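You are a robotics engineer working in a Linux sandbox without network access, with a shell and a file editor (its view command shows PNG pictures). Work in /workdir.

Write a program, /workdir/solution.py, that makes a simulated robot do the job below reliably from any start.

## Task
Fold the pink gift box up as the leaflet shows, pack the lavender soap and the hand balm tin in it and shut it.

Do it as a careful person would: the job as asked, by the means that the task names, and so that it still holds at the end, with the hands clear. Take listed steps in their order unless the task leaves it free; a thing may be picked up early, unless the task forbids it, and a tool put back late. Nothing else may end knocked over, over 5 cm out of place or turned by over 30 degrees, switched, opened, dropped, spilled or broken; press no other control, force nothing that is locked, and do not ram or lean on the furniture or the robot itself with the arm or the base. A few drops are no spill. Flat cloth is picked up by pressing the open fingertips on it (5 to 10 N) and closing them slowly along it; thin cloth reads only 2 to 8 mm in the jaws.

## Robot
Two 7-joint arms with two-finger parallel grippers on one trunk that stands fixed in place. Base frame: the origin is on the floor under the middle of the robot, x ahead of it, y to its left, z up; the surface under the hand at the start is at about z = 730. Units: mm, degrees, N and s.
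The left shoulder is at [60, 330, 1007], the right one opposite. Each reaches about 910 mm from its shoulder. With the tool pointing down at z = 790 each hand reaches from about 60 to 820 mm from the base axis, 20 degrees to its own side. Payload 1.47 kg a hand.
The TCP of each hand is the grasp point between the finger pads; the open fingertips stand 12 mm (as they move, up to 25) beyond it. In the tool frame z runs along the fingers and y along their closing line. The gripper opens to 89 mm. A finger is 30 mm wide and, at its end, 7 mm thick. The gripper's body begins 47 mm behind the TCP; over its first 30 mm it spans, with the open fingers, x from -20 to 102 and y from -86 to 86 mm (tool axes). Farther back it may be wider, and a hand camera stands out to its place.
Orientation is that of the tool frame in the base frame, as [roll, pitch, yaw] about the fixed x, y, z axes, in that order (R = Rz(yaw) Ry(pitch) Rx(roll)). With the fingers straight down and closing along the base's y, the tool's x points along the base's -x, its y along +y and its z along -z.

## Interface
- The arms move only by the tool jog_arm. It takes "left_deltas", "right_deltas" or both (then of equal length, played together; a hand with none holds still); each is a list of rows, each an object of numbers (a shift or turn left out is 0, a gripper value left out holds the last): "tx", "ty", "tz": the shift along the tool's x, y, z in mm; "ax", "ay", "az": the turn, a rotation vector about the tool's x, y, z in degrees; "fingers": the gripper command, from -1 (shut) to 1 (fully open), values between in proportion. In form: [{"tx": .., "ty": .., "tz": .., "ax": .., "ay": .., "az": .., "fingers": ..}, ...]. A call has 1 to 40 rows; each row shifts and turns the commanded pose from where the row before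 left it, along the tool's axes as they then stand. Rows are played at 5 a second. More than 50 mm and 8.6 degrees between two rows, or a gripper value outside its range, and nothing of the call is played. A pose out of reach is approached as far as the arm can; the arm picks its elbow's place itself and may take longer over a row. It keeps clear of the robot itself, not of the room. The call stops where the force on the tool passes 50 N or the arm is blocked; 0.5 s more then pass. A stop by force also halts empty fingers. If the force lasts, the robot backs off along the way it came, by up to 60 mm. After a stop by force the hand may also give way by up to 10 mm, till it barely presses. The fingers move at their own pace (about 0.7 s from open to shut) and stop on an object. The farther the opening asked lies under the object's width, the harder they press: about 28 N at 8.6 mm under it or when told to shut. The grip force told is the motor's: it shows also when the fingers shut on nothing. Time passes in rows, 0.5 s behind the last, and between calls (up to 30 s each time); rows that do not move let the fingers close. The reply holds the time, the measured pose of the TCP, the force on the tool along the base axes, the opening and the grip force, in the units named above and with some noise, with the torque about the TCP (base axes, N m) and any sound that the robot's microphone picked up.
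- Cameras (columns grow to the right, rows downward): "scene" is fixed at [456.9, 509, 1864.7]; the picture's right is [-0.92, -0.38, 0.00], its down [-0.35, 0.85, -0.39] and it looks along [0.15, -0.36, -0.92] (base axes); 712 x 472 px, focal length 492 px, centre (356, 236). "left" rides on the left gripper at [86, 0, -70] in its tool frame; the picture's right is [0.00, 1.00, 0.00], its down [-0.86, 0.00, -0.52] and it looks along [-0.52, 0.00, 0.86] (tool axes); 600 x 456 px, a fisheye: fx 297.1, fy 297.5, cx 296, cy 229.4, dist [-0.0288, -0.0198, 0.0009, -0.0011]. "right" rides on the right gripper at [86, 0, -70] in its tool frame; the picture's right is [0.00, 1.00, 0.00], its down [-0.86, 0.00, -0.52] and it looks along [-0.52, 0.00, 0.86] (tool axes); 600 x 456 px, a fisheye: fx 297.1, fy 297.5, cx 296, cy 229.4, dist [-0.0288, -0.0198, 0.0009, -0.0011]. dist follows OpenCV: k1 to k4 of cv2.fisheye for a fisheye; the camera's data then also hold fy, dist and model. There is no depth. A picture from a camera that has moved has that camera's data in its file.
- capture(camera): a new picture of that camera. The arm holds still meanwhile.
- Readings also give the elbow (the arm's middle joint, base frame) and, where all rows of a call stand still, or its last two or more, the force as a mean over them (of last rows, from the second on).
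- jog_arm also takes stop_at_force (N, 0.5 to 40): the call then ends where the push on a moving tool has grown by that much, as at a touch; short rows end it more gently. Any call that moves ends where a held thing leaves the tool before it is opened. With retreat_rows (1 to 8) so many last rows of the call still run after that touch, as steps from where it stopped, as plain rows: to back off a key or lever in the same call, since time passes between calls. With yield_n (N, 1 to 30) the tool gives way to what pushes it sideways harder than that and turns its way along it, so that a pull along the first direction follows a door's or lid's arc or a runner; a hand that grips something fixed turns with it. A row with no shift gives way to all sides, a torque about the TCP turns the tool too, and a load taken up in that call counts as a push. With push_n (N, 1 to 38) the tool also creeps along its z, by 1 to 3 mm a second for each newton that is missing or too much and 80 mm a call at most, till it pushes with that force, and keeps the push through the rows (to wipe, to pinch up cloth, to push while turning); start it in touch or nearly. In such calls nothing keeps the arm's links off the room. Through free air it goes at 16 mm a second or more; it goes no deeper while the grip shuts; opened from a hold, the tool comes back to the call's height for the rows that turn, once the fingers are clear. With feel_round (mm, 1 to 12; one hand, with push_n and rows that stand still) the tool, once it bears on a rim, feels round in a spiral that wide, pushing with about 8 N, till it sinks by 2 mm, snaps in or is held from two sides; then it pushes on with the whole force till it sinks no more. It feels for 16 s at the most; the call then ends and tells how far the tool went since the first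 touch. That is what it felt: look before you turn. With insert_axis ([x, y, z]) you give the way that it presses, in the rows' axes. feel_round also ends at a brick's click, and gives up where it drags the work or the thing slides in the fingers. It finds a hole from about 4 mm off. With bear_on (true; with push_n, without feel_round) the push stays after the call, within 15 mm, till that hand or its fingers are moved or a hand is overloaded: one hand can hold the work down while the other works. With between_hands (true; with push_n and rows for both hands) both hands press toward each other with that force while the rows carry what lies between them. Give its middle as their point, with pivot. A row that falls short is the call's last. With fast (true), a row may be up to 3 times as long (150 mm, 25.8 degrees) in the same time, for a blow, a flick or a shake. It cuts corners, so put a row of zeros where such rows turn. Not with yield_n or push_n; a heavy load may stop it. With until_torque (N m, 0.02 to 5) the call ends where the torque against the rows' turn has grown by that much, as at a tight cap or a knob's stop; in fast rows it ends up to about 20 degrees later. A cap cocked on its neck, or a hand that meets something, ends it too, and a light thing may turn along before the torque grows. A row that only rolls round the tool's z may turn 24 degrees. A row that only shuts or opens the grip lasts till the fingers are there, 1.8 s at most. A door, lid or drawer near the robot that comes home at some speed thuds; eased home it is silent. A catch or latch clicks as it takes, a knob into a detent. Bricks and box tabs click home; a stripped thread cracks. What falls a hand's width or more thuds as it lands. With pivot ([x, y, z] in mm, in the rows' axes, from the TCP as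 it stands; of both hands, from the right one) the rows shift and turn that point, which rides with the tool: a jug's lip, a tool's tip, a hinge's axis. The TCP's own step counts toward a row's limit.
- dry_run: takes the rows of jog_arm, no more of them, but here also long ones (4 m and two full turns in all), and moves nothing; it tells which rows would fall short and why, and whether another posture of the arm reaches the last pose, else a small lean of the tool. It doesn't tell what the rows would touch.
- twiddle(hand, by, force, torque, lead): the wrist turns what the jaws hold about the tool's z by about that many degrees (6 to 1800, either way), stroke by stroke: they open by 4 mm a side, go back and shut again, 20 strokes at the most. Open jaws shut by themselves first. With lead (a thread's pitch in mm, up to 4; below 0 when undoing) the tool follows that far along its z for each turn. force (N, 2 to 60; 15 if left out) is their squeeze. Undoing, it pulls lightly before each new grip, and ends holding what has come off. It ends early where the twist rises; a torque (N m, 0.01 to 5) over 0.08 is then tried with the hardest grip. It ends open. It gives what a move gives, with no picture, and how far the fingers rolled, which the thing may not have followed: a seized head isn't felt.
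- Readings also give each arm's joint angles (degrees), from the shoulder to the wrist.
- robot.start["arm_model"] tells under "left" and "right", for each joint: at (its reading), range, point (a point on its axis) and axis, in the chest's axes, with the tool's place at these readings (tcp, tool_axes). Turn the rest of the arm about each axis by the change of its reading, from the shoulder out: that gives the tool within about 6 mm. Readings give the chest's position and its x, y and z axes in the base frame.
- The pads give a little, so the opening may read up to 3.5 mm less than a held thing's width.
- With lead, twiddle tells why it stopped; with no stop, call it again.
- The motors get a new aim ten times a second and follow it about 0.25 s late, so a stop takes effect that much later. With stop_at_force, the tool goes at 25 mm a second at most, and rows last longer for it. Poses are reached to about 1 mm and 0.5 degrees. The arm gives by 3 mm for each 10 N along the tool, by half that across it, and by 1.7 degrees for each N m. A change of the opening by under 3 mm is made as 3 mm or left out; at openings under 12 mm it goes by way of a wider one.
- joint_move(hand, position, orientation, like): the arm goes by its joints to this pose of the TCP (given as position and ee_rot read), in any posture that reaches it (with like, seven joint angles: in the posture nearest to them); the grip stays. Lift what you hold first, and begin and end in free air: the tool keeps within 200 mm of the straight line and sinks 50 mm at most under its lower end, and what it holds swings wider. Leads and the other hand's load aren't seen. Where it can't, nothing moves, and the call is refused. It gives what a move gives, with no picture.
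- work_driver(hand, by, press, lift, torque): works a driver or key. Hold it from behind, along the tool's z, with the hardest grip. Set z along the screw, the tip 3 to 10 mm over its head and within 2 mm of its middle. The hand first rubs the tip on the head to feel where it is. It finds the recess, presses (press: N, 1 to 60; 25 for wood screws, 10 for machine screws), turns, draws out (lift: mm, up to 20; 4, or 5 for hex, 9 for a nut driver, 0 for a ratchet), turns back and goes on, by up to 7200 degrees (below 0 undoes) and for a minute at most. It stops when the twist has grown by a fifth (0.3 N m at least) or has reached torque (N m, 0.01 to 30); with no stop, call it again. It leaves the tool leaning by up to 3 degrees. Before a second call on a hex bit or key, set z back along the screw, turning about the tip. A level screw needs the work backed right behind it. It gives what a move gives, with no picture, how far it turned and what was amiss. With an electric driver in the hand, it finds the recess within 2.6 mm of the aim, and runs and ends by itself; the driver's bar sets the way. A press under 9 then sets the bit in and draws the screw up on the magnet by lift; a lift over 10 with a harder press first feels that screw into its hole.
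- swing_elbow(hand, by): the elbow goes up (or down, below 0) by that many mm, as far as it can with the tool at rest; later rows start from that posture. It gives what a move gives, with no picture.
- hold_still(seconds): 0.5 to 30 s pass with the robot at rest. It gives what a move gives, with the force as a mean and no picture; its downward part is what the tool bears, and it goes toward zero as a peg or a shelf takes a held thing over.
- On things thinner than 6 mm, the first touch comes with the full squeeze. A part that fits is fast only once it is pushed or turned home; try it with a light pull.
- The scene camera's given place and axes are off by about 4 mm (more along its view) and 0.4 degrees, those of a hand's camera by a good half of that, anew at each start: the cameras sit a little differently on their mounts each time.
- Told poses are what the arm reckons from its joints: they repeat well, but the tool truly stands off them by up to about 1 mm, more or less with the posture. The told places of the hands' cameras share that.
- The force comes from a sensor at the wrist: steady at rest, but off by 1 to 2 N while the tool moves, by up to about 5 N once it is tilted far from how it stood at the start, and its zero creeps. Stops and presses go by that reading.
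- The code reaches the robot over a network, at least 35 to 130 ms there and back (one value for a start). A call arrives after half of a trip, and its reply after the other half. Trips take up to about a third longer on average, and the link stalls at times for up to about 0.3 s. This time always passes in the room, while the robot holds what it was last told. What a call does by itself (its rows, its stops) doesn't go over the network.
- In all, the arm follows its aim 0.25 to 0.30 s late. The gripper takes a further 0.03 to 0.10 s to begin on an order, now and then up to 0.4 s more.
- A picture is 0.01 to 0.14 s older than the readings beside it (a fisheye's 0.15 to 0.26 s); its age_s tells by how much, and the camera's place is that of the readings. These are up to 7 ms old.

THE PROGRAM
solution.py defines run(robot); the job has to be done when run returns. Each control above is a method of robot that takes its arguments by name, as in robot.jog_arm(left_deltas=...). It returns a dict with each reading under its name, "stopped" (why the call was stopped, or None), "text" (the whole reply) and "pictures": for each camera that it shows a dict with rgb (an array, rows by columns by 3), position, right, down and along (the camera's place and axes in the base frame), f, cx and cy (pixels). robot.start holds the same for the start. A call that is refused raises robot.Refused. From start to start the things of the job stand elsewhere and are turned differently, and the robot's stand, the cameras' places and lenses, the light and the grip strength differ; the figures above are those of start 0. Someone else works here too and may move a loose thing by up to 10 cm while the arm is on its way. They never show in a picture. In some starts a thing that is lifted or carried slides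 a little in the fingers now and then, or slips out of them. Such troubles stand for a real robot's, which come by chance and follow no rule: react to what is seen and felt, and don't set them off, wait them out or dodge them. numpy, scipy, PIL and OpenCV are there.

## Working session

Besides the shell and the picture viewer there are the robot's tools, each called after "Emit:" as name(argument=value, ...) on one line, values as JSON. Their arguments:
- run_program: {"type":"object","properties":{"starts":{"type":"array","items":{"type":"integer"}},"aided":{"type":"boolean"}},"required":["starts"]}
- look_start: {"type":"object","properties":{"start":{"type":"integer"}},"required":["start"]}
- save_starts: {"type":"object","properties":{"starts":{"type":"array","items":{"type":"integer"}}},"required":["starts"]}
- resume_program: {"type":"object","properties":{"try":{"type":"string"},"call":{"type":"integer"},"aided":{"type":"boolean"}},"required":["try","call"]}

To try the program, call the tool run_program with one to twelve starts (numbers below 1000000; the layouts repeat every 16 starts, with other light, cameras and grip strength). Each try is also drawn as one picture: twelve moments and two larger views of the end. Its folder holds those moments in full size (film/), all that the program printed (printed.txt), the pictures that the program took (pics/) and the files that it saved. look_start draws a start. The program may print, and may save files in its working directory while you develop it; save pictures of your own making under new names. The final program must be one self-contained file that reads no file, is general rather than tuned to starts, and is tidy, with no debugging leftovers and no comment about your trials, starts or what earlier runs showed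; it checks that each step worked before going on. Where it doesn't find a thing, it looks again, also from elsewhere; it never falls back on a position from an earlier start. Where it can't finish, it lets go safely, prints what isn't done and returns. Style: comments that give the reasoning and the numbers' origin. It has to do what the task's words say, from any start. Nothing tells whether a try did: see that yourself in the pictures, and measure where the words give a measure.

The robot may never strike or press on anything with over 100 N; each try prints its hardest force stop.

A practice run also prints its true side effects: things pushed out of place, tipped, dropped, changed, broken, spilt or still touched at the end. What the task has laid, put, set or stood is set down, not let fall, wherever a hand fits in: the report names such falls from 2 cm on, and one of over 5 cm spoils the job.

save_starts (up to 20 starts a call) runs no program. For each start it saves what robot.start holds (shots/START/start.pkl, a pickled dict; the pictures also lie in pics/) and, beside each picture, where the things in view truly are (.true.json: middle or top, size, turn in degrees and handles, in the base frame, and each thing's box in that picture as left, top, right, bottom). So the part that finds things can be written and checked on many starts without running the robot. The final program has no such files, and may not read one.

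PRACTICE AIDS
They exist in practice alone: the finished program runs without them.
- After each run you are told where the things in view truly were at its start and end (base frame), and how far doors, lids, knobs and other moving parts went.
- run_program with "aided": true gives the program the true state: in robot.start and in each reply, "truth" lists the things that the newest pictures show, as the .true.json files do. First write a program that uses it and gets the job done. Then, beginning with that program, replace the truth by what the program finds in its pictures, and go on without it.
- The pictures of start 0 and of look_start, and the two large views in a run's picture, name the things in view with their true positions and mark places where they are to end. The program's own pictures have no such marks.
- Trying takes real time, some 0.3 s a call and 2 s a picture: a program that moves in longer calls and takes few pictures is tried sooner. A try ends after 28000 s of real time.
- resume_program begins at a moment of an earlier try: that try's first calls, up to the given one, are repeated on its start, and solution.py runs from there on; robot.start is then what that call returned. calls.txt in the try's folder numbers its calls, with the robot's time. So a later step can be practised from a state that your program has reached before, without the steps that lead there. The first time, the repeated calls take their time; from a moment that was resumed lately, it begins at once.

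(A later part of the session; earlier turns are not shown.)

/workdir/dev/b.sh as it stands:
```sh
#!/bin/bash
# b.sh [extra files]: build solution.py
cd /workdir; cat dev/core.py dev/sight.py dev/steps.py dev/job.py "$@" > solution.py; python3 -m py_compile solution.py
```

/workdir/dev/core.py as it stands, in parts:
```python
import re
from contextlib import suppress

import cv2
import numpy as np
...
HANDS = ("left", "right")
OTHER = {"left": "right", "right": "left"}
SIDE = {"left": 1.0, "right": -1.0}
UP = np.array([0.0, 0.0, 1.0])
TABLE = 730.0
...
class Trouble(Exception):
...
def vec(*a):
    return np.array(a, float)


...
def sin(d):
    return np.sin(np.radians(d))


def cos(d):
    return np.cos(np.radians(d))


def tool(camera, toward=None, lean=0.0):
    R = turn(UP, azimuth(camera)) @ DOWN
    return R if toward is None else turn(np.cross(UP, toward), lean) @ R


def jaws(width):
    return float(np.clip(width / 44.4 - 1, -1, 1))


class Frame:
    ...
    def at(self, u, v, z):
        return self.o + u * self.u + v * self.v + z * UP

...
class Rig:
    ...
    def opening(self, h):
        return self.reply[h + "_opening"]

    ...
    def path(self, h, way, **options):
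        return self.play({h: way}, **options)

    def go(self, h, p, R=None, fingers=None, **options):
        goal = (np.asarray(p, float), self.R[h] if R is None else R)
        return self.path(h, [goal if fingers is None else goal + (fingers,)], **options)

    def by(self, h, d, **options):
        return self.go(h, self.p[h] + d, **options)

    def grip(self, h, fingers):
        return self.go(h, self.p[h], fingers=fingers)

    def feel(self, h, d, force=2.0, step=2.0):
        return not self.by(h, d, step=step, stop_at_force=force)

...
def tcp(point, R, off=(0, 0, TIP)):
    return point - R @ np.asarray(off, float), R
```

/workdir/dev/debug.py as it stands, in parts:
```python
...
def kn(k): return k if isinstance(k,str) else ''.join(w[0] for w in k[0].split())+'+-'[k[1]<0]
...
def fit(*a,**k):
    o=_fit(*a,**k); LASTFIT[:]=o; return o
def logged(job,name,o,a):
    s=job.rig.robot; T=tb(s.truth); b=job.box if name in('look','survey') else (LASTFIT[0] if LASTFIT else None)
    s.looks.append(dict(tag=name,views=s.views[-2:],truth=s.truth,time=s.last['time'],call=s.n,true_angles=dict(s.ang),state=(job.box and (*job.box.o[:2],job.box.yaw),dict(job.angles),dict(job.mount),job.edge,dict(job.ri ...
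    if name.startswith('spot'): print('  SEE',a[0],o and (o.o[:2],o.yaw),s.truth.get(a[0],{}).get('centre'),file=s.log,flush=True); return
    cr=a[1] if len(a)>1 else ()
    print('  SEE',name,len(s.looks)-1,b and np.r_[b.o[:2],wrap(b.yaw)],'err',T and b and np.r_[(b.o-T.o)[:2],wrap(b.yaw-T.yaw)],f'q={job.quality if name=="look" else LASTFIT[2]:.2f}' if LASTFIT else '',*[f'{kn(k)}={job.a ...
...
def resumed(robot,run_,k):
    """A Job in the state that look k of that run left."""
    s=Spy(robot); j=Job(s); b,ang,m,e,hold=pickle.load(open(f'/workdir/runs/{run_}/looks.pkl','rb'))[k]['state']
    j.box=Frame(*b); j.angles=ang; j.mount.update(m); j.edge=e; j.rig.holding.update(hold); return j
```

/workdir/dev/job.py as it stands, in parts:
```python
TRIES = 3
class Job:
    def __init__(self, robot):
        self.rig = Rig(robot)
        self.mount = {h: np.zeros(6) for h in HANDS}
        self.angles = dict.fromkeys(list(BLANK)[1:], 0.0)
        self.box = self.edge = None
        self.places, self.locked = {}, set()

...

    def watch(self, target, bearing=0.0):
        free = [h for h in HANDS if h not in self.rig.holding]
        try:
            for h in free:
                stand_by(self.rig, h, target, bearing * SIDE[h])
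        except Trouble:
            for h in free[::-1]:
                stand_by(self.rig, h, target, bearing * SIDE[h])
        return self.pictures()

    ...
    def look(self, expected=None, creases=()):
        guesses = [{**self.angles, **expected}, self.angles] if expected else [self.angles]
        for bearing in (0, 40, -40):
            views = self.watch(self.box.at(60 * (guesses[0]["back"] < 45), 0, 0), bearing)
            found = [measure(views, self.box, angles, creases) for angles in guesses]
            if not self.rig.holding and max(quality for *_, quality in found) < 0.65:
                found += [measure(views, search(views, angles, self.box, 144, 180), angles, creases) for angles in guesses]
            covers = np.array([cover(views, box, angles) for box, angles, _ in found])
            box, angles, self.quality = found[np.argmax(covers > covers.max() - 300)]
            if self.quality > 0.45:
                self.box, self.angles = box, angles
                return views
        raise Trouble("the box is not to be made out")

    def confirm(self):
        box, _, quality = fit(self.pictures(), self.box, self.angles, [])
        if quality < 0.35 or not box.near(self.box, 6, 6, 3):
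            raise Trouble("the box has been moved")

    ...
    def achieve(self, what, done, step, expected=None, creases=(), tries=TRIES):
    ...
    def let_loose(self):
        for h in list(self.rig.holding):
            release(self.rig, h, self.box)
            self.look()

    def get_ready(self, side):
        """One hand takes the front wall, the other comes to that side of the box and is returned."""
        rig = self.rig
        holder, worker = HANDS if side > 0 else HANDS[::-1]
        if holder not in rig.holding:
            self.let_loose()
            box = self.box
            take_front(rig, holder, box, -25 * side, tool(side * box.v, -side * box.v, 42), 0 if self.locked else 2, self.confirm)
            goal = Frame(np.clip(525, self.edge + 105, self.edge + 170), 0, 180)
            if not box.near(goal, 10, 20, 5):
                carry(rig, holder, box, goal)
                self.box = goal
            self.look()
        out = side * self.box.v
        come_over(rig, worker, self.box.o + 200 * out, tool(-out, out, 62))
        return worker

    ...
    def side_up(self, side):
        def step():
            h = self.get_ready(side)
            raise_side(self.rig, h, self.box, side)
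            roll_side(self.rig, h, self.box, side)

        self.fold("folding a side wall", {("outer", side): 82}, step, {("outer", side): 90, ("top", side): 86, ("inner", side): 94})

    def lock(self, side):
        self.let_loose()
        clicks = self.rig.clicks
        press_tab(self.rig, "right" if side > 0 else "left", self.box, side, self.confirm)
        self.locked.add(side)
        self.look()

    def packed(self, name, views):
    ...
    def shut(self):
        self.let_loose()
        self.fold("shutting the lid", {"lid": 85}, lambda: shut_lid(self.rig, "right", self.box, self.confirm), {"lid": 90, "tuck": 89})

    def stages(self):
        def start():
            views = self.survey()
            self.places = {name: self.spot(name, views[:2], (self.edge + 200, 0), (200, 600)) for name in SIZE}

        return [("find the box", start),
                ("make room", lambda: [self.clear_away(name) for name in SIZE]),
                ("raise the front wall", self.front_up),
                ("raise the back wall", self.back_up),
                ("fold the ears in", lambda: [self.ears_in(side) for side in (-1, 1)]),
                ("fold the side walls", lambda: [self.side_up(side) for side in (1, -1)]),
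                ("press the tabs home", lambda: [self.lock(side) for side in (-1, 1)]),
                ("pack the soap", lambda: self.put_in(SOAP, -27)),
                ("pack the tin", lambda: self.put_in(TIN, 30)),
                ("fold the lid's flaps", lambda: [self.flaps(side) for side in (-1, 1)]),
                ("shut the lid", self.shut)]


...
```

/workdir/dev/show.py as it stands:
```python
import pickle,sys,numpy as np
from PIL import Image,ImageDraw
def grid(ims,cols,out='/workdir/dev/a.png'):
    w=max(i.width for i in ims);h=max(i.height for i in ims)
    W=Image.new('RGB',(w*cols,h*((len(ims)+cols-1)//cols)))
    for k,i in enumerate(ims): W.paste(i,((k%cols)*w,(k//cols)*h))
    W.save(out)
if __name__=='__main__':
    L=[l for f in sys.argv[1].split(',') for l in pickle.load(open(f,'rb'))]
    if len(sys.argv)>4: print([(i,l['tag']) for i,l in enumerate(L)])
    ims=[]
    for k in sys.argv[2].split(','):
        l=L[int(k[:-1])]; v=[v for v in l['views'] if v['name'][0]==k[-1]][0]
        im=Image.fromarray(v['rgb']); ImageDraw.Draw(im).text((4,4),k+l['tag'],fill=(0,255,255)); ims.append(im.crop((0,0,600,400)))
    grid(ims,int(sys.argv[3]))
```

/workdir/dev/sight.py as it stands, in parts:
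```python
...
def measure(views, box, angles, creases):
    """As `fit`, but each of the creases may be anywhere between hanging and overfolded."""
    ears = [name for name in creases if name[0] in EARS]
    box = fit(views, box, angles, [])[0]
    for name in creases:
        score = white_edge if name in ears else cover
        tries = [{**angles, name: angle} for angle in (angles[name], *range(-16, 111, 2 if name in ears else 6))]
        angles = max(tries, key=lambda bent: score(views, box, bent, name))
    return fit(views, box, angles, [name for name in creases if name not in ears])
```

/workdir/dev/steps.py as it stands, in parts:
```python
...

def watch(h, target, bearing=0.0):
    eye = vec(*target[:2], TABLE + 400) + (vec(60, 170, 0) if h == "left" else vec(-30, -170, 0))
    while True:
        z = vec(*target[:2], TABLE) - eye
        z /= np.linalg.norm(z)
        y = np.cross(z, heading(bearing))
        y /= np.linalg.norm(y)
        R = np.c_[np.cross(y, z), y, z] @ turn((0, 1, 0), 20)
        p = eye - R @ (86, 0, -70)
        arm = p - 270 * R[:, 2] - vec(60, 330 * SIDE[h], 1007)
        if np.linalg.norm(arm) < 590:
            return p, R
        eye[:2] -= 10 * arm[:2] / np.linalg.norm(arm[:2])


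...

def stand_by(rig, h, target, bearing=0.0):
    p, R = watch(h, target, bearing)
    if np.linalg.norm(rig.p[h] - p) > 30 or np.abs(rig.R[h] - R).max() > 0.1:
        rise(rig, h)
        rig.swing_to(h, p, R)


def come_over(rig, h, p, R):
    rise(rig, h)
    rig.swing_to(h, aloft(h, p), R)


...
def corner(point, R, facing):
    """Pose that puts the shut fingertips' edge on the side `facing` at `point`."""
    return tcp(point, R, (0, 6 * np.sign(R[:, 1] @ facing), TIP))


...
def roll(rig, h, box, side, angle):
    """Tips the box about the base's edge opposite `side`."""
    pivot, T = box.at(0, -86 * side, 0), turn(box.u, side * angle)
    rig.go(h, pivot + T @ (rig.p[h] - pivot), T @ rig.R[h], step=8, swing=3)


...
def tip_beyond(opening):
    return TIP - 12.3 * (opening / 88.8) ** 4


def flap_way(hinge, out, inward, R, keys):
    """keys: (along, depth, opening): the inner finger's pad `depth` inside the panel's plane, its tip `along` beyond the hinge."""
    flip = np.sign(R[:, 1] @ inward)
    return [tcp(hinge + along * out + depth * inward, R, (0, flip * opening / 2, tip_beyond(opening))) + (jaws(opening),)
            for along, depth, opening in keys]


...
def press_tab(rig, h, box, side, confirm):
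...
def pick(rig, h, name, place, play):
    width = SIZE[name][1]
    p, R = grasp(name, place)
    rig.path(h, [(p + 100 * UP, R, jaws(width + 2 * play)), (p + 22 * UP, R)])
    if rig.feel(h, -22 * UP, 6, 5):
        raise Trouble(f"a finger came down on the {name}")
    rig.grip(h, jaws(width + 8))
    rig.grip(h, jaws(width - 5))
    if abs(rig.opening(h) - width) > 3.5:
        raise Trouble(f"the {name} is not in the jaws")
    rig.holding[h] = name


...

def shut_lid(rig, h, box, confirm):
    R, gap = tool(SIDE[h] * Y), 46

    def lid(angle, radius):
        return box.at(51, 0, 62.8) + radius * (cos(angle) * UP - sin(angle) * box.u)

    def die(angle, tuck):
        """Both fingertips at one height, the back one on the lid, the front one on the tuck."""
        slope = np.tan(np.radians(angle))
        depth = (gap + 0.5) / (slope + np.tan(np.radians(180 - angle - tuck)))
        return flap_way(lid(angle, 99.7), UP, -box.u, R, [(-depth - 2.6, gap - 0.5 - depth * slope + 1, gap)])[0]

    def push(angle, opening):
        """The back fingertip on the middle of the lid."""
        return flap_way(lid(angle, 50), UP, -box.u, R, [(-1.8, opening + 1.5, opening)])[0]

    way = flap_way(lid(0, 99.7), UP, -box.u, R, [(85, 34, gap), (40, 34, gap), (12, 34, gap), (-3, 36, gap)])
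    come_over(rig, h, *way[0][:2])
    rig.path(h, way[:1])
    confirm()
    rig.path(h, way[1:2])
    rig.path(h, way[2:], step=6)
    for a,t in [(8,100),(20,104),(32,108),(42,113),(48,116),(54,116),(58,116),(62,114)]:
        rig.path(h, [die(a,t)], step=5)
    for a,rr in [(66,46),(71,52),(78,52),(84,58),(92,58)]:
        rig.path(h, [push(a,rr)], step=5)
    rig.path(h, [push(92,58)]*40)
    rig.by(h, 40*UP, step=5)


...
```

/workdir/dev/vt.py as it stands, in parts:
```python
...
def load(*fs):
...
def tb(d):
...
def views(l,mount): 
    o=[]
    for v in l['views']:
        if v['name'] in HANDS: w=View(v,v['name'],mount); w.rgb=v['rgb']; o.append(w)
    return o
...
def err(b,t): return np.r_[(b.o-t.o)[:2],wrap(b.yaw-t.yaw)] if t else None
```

```bash
cd /workdir && awk '$1>=278 && $1<=290' runs/048_start12/spy.txt | cut -c1-420; ls runs/048_start12 runs/048_start12/film | head -40
```

```text
278 489.7 roll_side:810 achieve l[566  80 783] F[-3 -2 15] o37.6   
279 490.6 roll_side:810 achieve l[566  80 783] F[-3 -1 15] o37.6   
280 497.1 roll_side:811 achieve l[565  84 784] F[-1  3  2] o34.0 r[611 -44 782] F[ 1 -2 -1] o1.9    pink[559  -1 731  90   0] t-=79 i-=92
281 498.2 roll_side:811 achieve l[563  85 842] F[0 1 0] o33.6 r[611 -43 782] F[ 0  1 -1] o1.9 stopped in row 2 (left hand): the held thing left the tool; the comman   i-=53 t-=58 fe-=86 be-=85 o-=52
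282 499.1 roll_side:811 achieve l[565  86 843] F[0 0 0] o33.6   
283 500.7 rise:476 stand_by l[ 564   87 1010] F[0 1 0] o33.6   
284 503.0 stand_by:483 watch l[ 549  137 1050] F[0 0 0] o33.6   
285 503.0 watch:836 look   
286 503.0 watch:836 look   
287 507.1 come_over:488 get_ready l[ 560  202 1010] F[0 1 0] o33.6   
288 510.8 raise_side:790 achieve l[567 259 762] F[ 0  1 -1] o40.0 stopped in row 14 (left hand): the force on the tool passed its limit   
289 511.9 back_off:883 achieve l[567 258 765] F[0 0 2] o49.6   
290 513.6 back_off:884 achieve l[567 308 813] F[0 0 0] o49.6   
runs/048_start12:
calls.txt
film
film.png
looks.pkl
pics
printed.txt
solution.py
spy.txt

runs/048_start12/film:
00_0s.png
01_31s.png
02_53s.png
03_76s.png
04_103s.png
05_129s.png
06_175s.png
07_219s.png
08_275s.png
09_345s.png
10_429s.png
11_526s.png
```

```bash
cd /workdir; grep -c click runs/048*/spy.txt; cat > dev/t5.py <<'E'
from vt import *
from multiprocessing import Pool
RIG={'front':89.5,'back':89.5,**{(n,s):a for s in(1,-1) for n,a in (('front ear',89.5),('back ear',89.5),('outer',89.6),('top',88),('inner',92))}}
def one(a):
    s,k=a
    L=pickle.load(open(f'/workdir/runs/048_start{s}/looks.pkl','rb')); l=L[k]
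    b,ang,m,e,hold=l['state']; T=tb(l['truth'])
    if l['tag'] not in('look','confirm') or ang['back']<45 or not T: return
    vs=views(l,m); box=Frame(*b); ta={**dict.fromkeys(ang,0.0),**l['true_angles']}
    o=f"{s} {k} {l['tag'][0]} {''.join(h[0] for h in hold):1} b{ang['back']:.0f}/{ta['back']:.0f} f{ang['front']:.0f}/{ta['front']:.0f}"; E=[]
    for v,an,fr in ((vs,ang,[]),(vs,ang,['back']),(vs,ang,['back','front']),([v for v in vs if v.hand not in hold],ang,['back','front']),(vs,ta,[])):
        r=fit(v,box,an,fr); e_=err(r[0],T); E.append([*e_,r[2]]); o+=f" |{e_[0]:4.1f} {e_[1]:4.1f} {e_[2]:4.1f} q{100*r[2]:.0f}"
    return o,E
if __name__=='__main__':
    J=[(s,k) for s in (2,7,12) for k in range(len(pickle.load(open(f'/workdir/runs/048_start{s}/looks.pkl','rb'))))]
    R=[r for r in Pool(4).map(one,J) if r]
    for r in R[::3]: print(r[0])
    E=np.array([r[1] for r in R]); print('rms',np.sqrt((E**2).mean(0))); print('max',np.abs(E).max(0)[:,:3],'minq',E[:,:,3].min(0))
E
cd dev; nproc; time python3 t5.py
```

```text
runs/048_start12/spy.txt:0
runs/048_start2/spy.txt:2
runs/048_start7/spy.txt:2
2
2 18 l   b88/88 f86/87 | 0.9 -1.1 -0.2 q88 | 0.9 -1.1 -0.2 q88 | 0.2 -1.1 -0.2 q90 | 0.2 -1.1 -0.2 q90 | 1.2 -0.9 -0.1 q92
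2 21 l r b88/86 f86/89 |-1.2 -0.0 -0.1 q67 |-0.6 -0.2  0.1 q80 |-0.1 -0.2  0.2 q80 |-0.3 -0.1  0.2 q92 | 1.4 -0.2  0.4 q77
2 24 l l b88/86 f86/87 |-3.1 -0.5  1.0 q45 |-3.3 -0.2  0.7 q49 | 0.0 -0.3  0.3 q59 |-0.6  0.2  0.4 q77 |-0.8 -0.3  0.5 q65
2 27 l   b88/86 f86/87 |-1.8 -1.0 -0.1 q71 |-0.3 -1.0  0.3 q91 |-0.1 -1.0  0.3 q91 |-0.1 -1.0  0.3 q91 | 1.2 -0.8  0.5 q85
2 30 l r b88/86 f86/87 |-3.0 -0.4 -0.9 q57 |-0.5 -0.4 -0.2 q74 | 1.2 -0.4 -0.1 q66 |-1.0 -0.2 -0.2 q96 | 0.5 -0.3 -0.1 q70
2 33 l   b88/87 f86/87 |-0.6 -0.4  0.0 q92 |-0.3 -0.4  0.0 q91 | 0.8 -0.3  0.1 q90 | 0.8 -0.3  0.1 q90 | 1.3 -0.1  0.2 q83
2 38 l   b88/89 f86/89 | 3.2 -0.5  0.4 q60 |-1.0 -1.0 -0.0 q94 | 0.4 -0.9  0.0 q95 | 0.4 -0.9  0.0 q95 | 1.6 -0.7  0.2 q82
2 45 l r b88/89 f86/89 | 4.5 -0.3  0.5 q54 |-2.1 -0.4  0.1 q73 | 0.4 -0.4  0.2 q72 |-0.4 -0.6  0.2 q94 | 0.8 -0.3  0.5 q66
2 48 c   b88/90 f86/89 | 3.9 -0.5  0.5 q69 |-1.0 -1.0  1.0 q82 | 0.9 -0.8  0.7 q74 | 0.9 -0.8  0.7 q74 |-0.3 -1.0  0.6 q74
2 51 l   b88/90 f86/89 | 0.2 -0.9  0.1 q83 |-1.9 -1.1  0.1 q94 |-1.0 -1.0 -0.1 q91 |-1.0 -1.0 -0.1 q91 |-3.3 -1.1  0.3 q78
7 20 l   b88/88 f88/88 | 1.4 -0.3  0.0 q87 | 1.4 -0.3  0.0 q87 | 0.0 -0.2  0.0 q89 | 0.0 -0.2  0.0 q89 | 1.0 -0.2  0.0 q89
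7 23 l r b88/85 f88/88 | 2.3  1.0 -0.1 q61 | 2.4  0.7 -0.0 q78 | 1.1  0.7 -0.1 q79 | 0.8  0.5 -0.1 q89 | 2.2  0.4  0.1 q79
7 26 l l b88/85 f88/88 |-0.1 -0.5  0.2 q48 | 1.4 -0.5 -0.3 q64 | 2.0 -0.6 -0.4 q68 |-0.2 -0.1 -0.4 q80 | 0.5 -0.4  0.0 q61
7 29 l   b88/87 f88/88 |-1.1 -1.2 -0.1 q76 | 0.7 -1.1  0.4 q91 | 0.0 -1.1  0.3 q91 | 0.0 -1.1  0.3 q91 | 0.5 -0.7  0.3 q91
7 32 l r b88/87 f88/88 | 1.8  0.4 -0.5 q52 | 2.4  0.3  0.2 q65 | 3.2  0.3  0.1 q65 | 0.9  0.8  0.2 q79 | 1.7  0.3  0.0 q73
7 35 l   b88/87 f88/88 | 2.1 -0.6 -0.0 q86 | 1.6 -0.6 -0.1 q87 | 1.6 -0.6 -0.1 q87 | 1.6 -0.6 -0.1 q87 | 3.5 -0.1  0.4 q66
7 40 l   b88/89 f88/88 | 3.6 -0.4  0.4 q51 | 1.0 -0.8 -0.3 q88 | 1.5 -0.8 -0.2 q89 | 1.5 -0.8 -0.2 q89 | 2.2 -0.7 -0.2 q80
7 47 l r b88/89 f88/90 | 2.9 -0.3  1.7 q45 | 0.6  0.1  0.2 q70 | 1.5  0.1  0.2 q72 | 1.3  0.5  0.3 q86 | 2.3 -0.2  0.4 q64
7 50 c   b88/89 f88/90 | 3.1 -0.6  0.6 q68 | 2.5 -0.6  0.5 q71 | 3.7 -0.6  0.6 q69 | 3.7 -0.6  0.6 q69 | 2.9 -0.1  0.4 q66
7 53 l   b88/89 f88/90 | 1.6 -0.4  0.3 q89 | 0.2 -0.5  0.1 q93 | 0.6 -0.5  0.1 q90 | 0.6 -0.5  0.1 q90 | 1.2 -0.2 -0.0 q89
12 18 l   b89/89 f88/84 | 1.6 -0.8 -0.3 q72 | 1.5 -0.9 -0.3 q71 | 0.5 -0.9 -0.3 q88 | 0.5 -0.9 -0.3 q88 | 0.6 -0.9 -0.3 q93
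12 21 l r b89/85 f88/88 | 0.7  0.2 -0.2 q62 | 0.9  0.1 -0.1 q79 | 0.7  0.1 -0.1 q79 | 0.7  0.2 -0.1 q90 | 1.8  0.0  0.1 q80
12 24 l l b89/85 f88/88 | 0.5 -1.1 -0.2 q54 | 0.9 -1.0 -0.3 q70 | 0.7 -1.0 -0.2 q71 | 0.8 -0.4 -0.2 q77 | 2.0 -0.9 -0.5 q71
12 27 l   b89/86 f88/88 |-0.1 -1.3  0.2 q68 | 0.8 -0.8  0.4 q89 | 0.3 -0.8  0.3 q90 | 0.3 -0.8  0.3 q90 | 1.9 -0.1  0.6 q85
12 30 l r b89/86 f88/88 | 0.7  3.2 -0.3 q46 | 1.2  3.1  0.2 q63 | 1.2  3.0  0.2 q62 | 0.3  2.7  0.3 q70 | 1.9  0.4  0.1 q77
rms [[1.93 0.89 0.51 0.66]
 [1.34 0.87 0.31 0.8 ]
 [1.32 0.85 0.27 0.8 ]
 [1.11 0.81 0.28 0.85]
 [1.75 0.57 0.36 0.78]]
max [[4.53 3.24 2.1 ]
 [3.25 3.09 0.96]
 [3.67 3.04 0.71]
 [3.67 2.68 0.85]
 [3.62 1.55 0.99]] minq [0.45 0.49 0.54 0.67 0.49]
real	0m14.503s
user	0m22.884s
sys	0m4.543s
```

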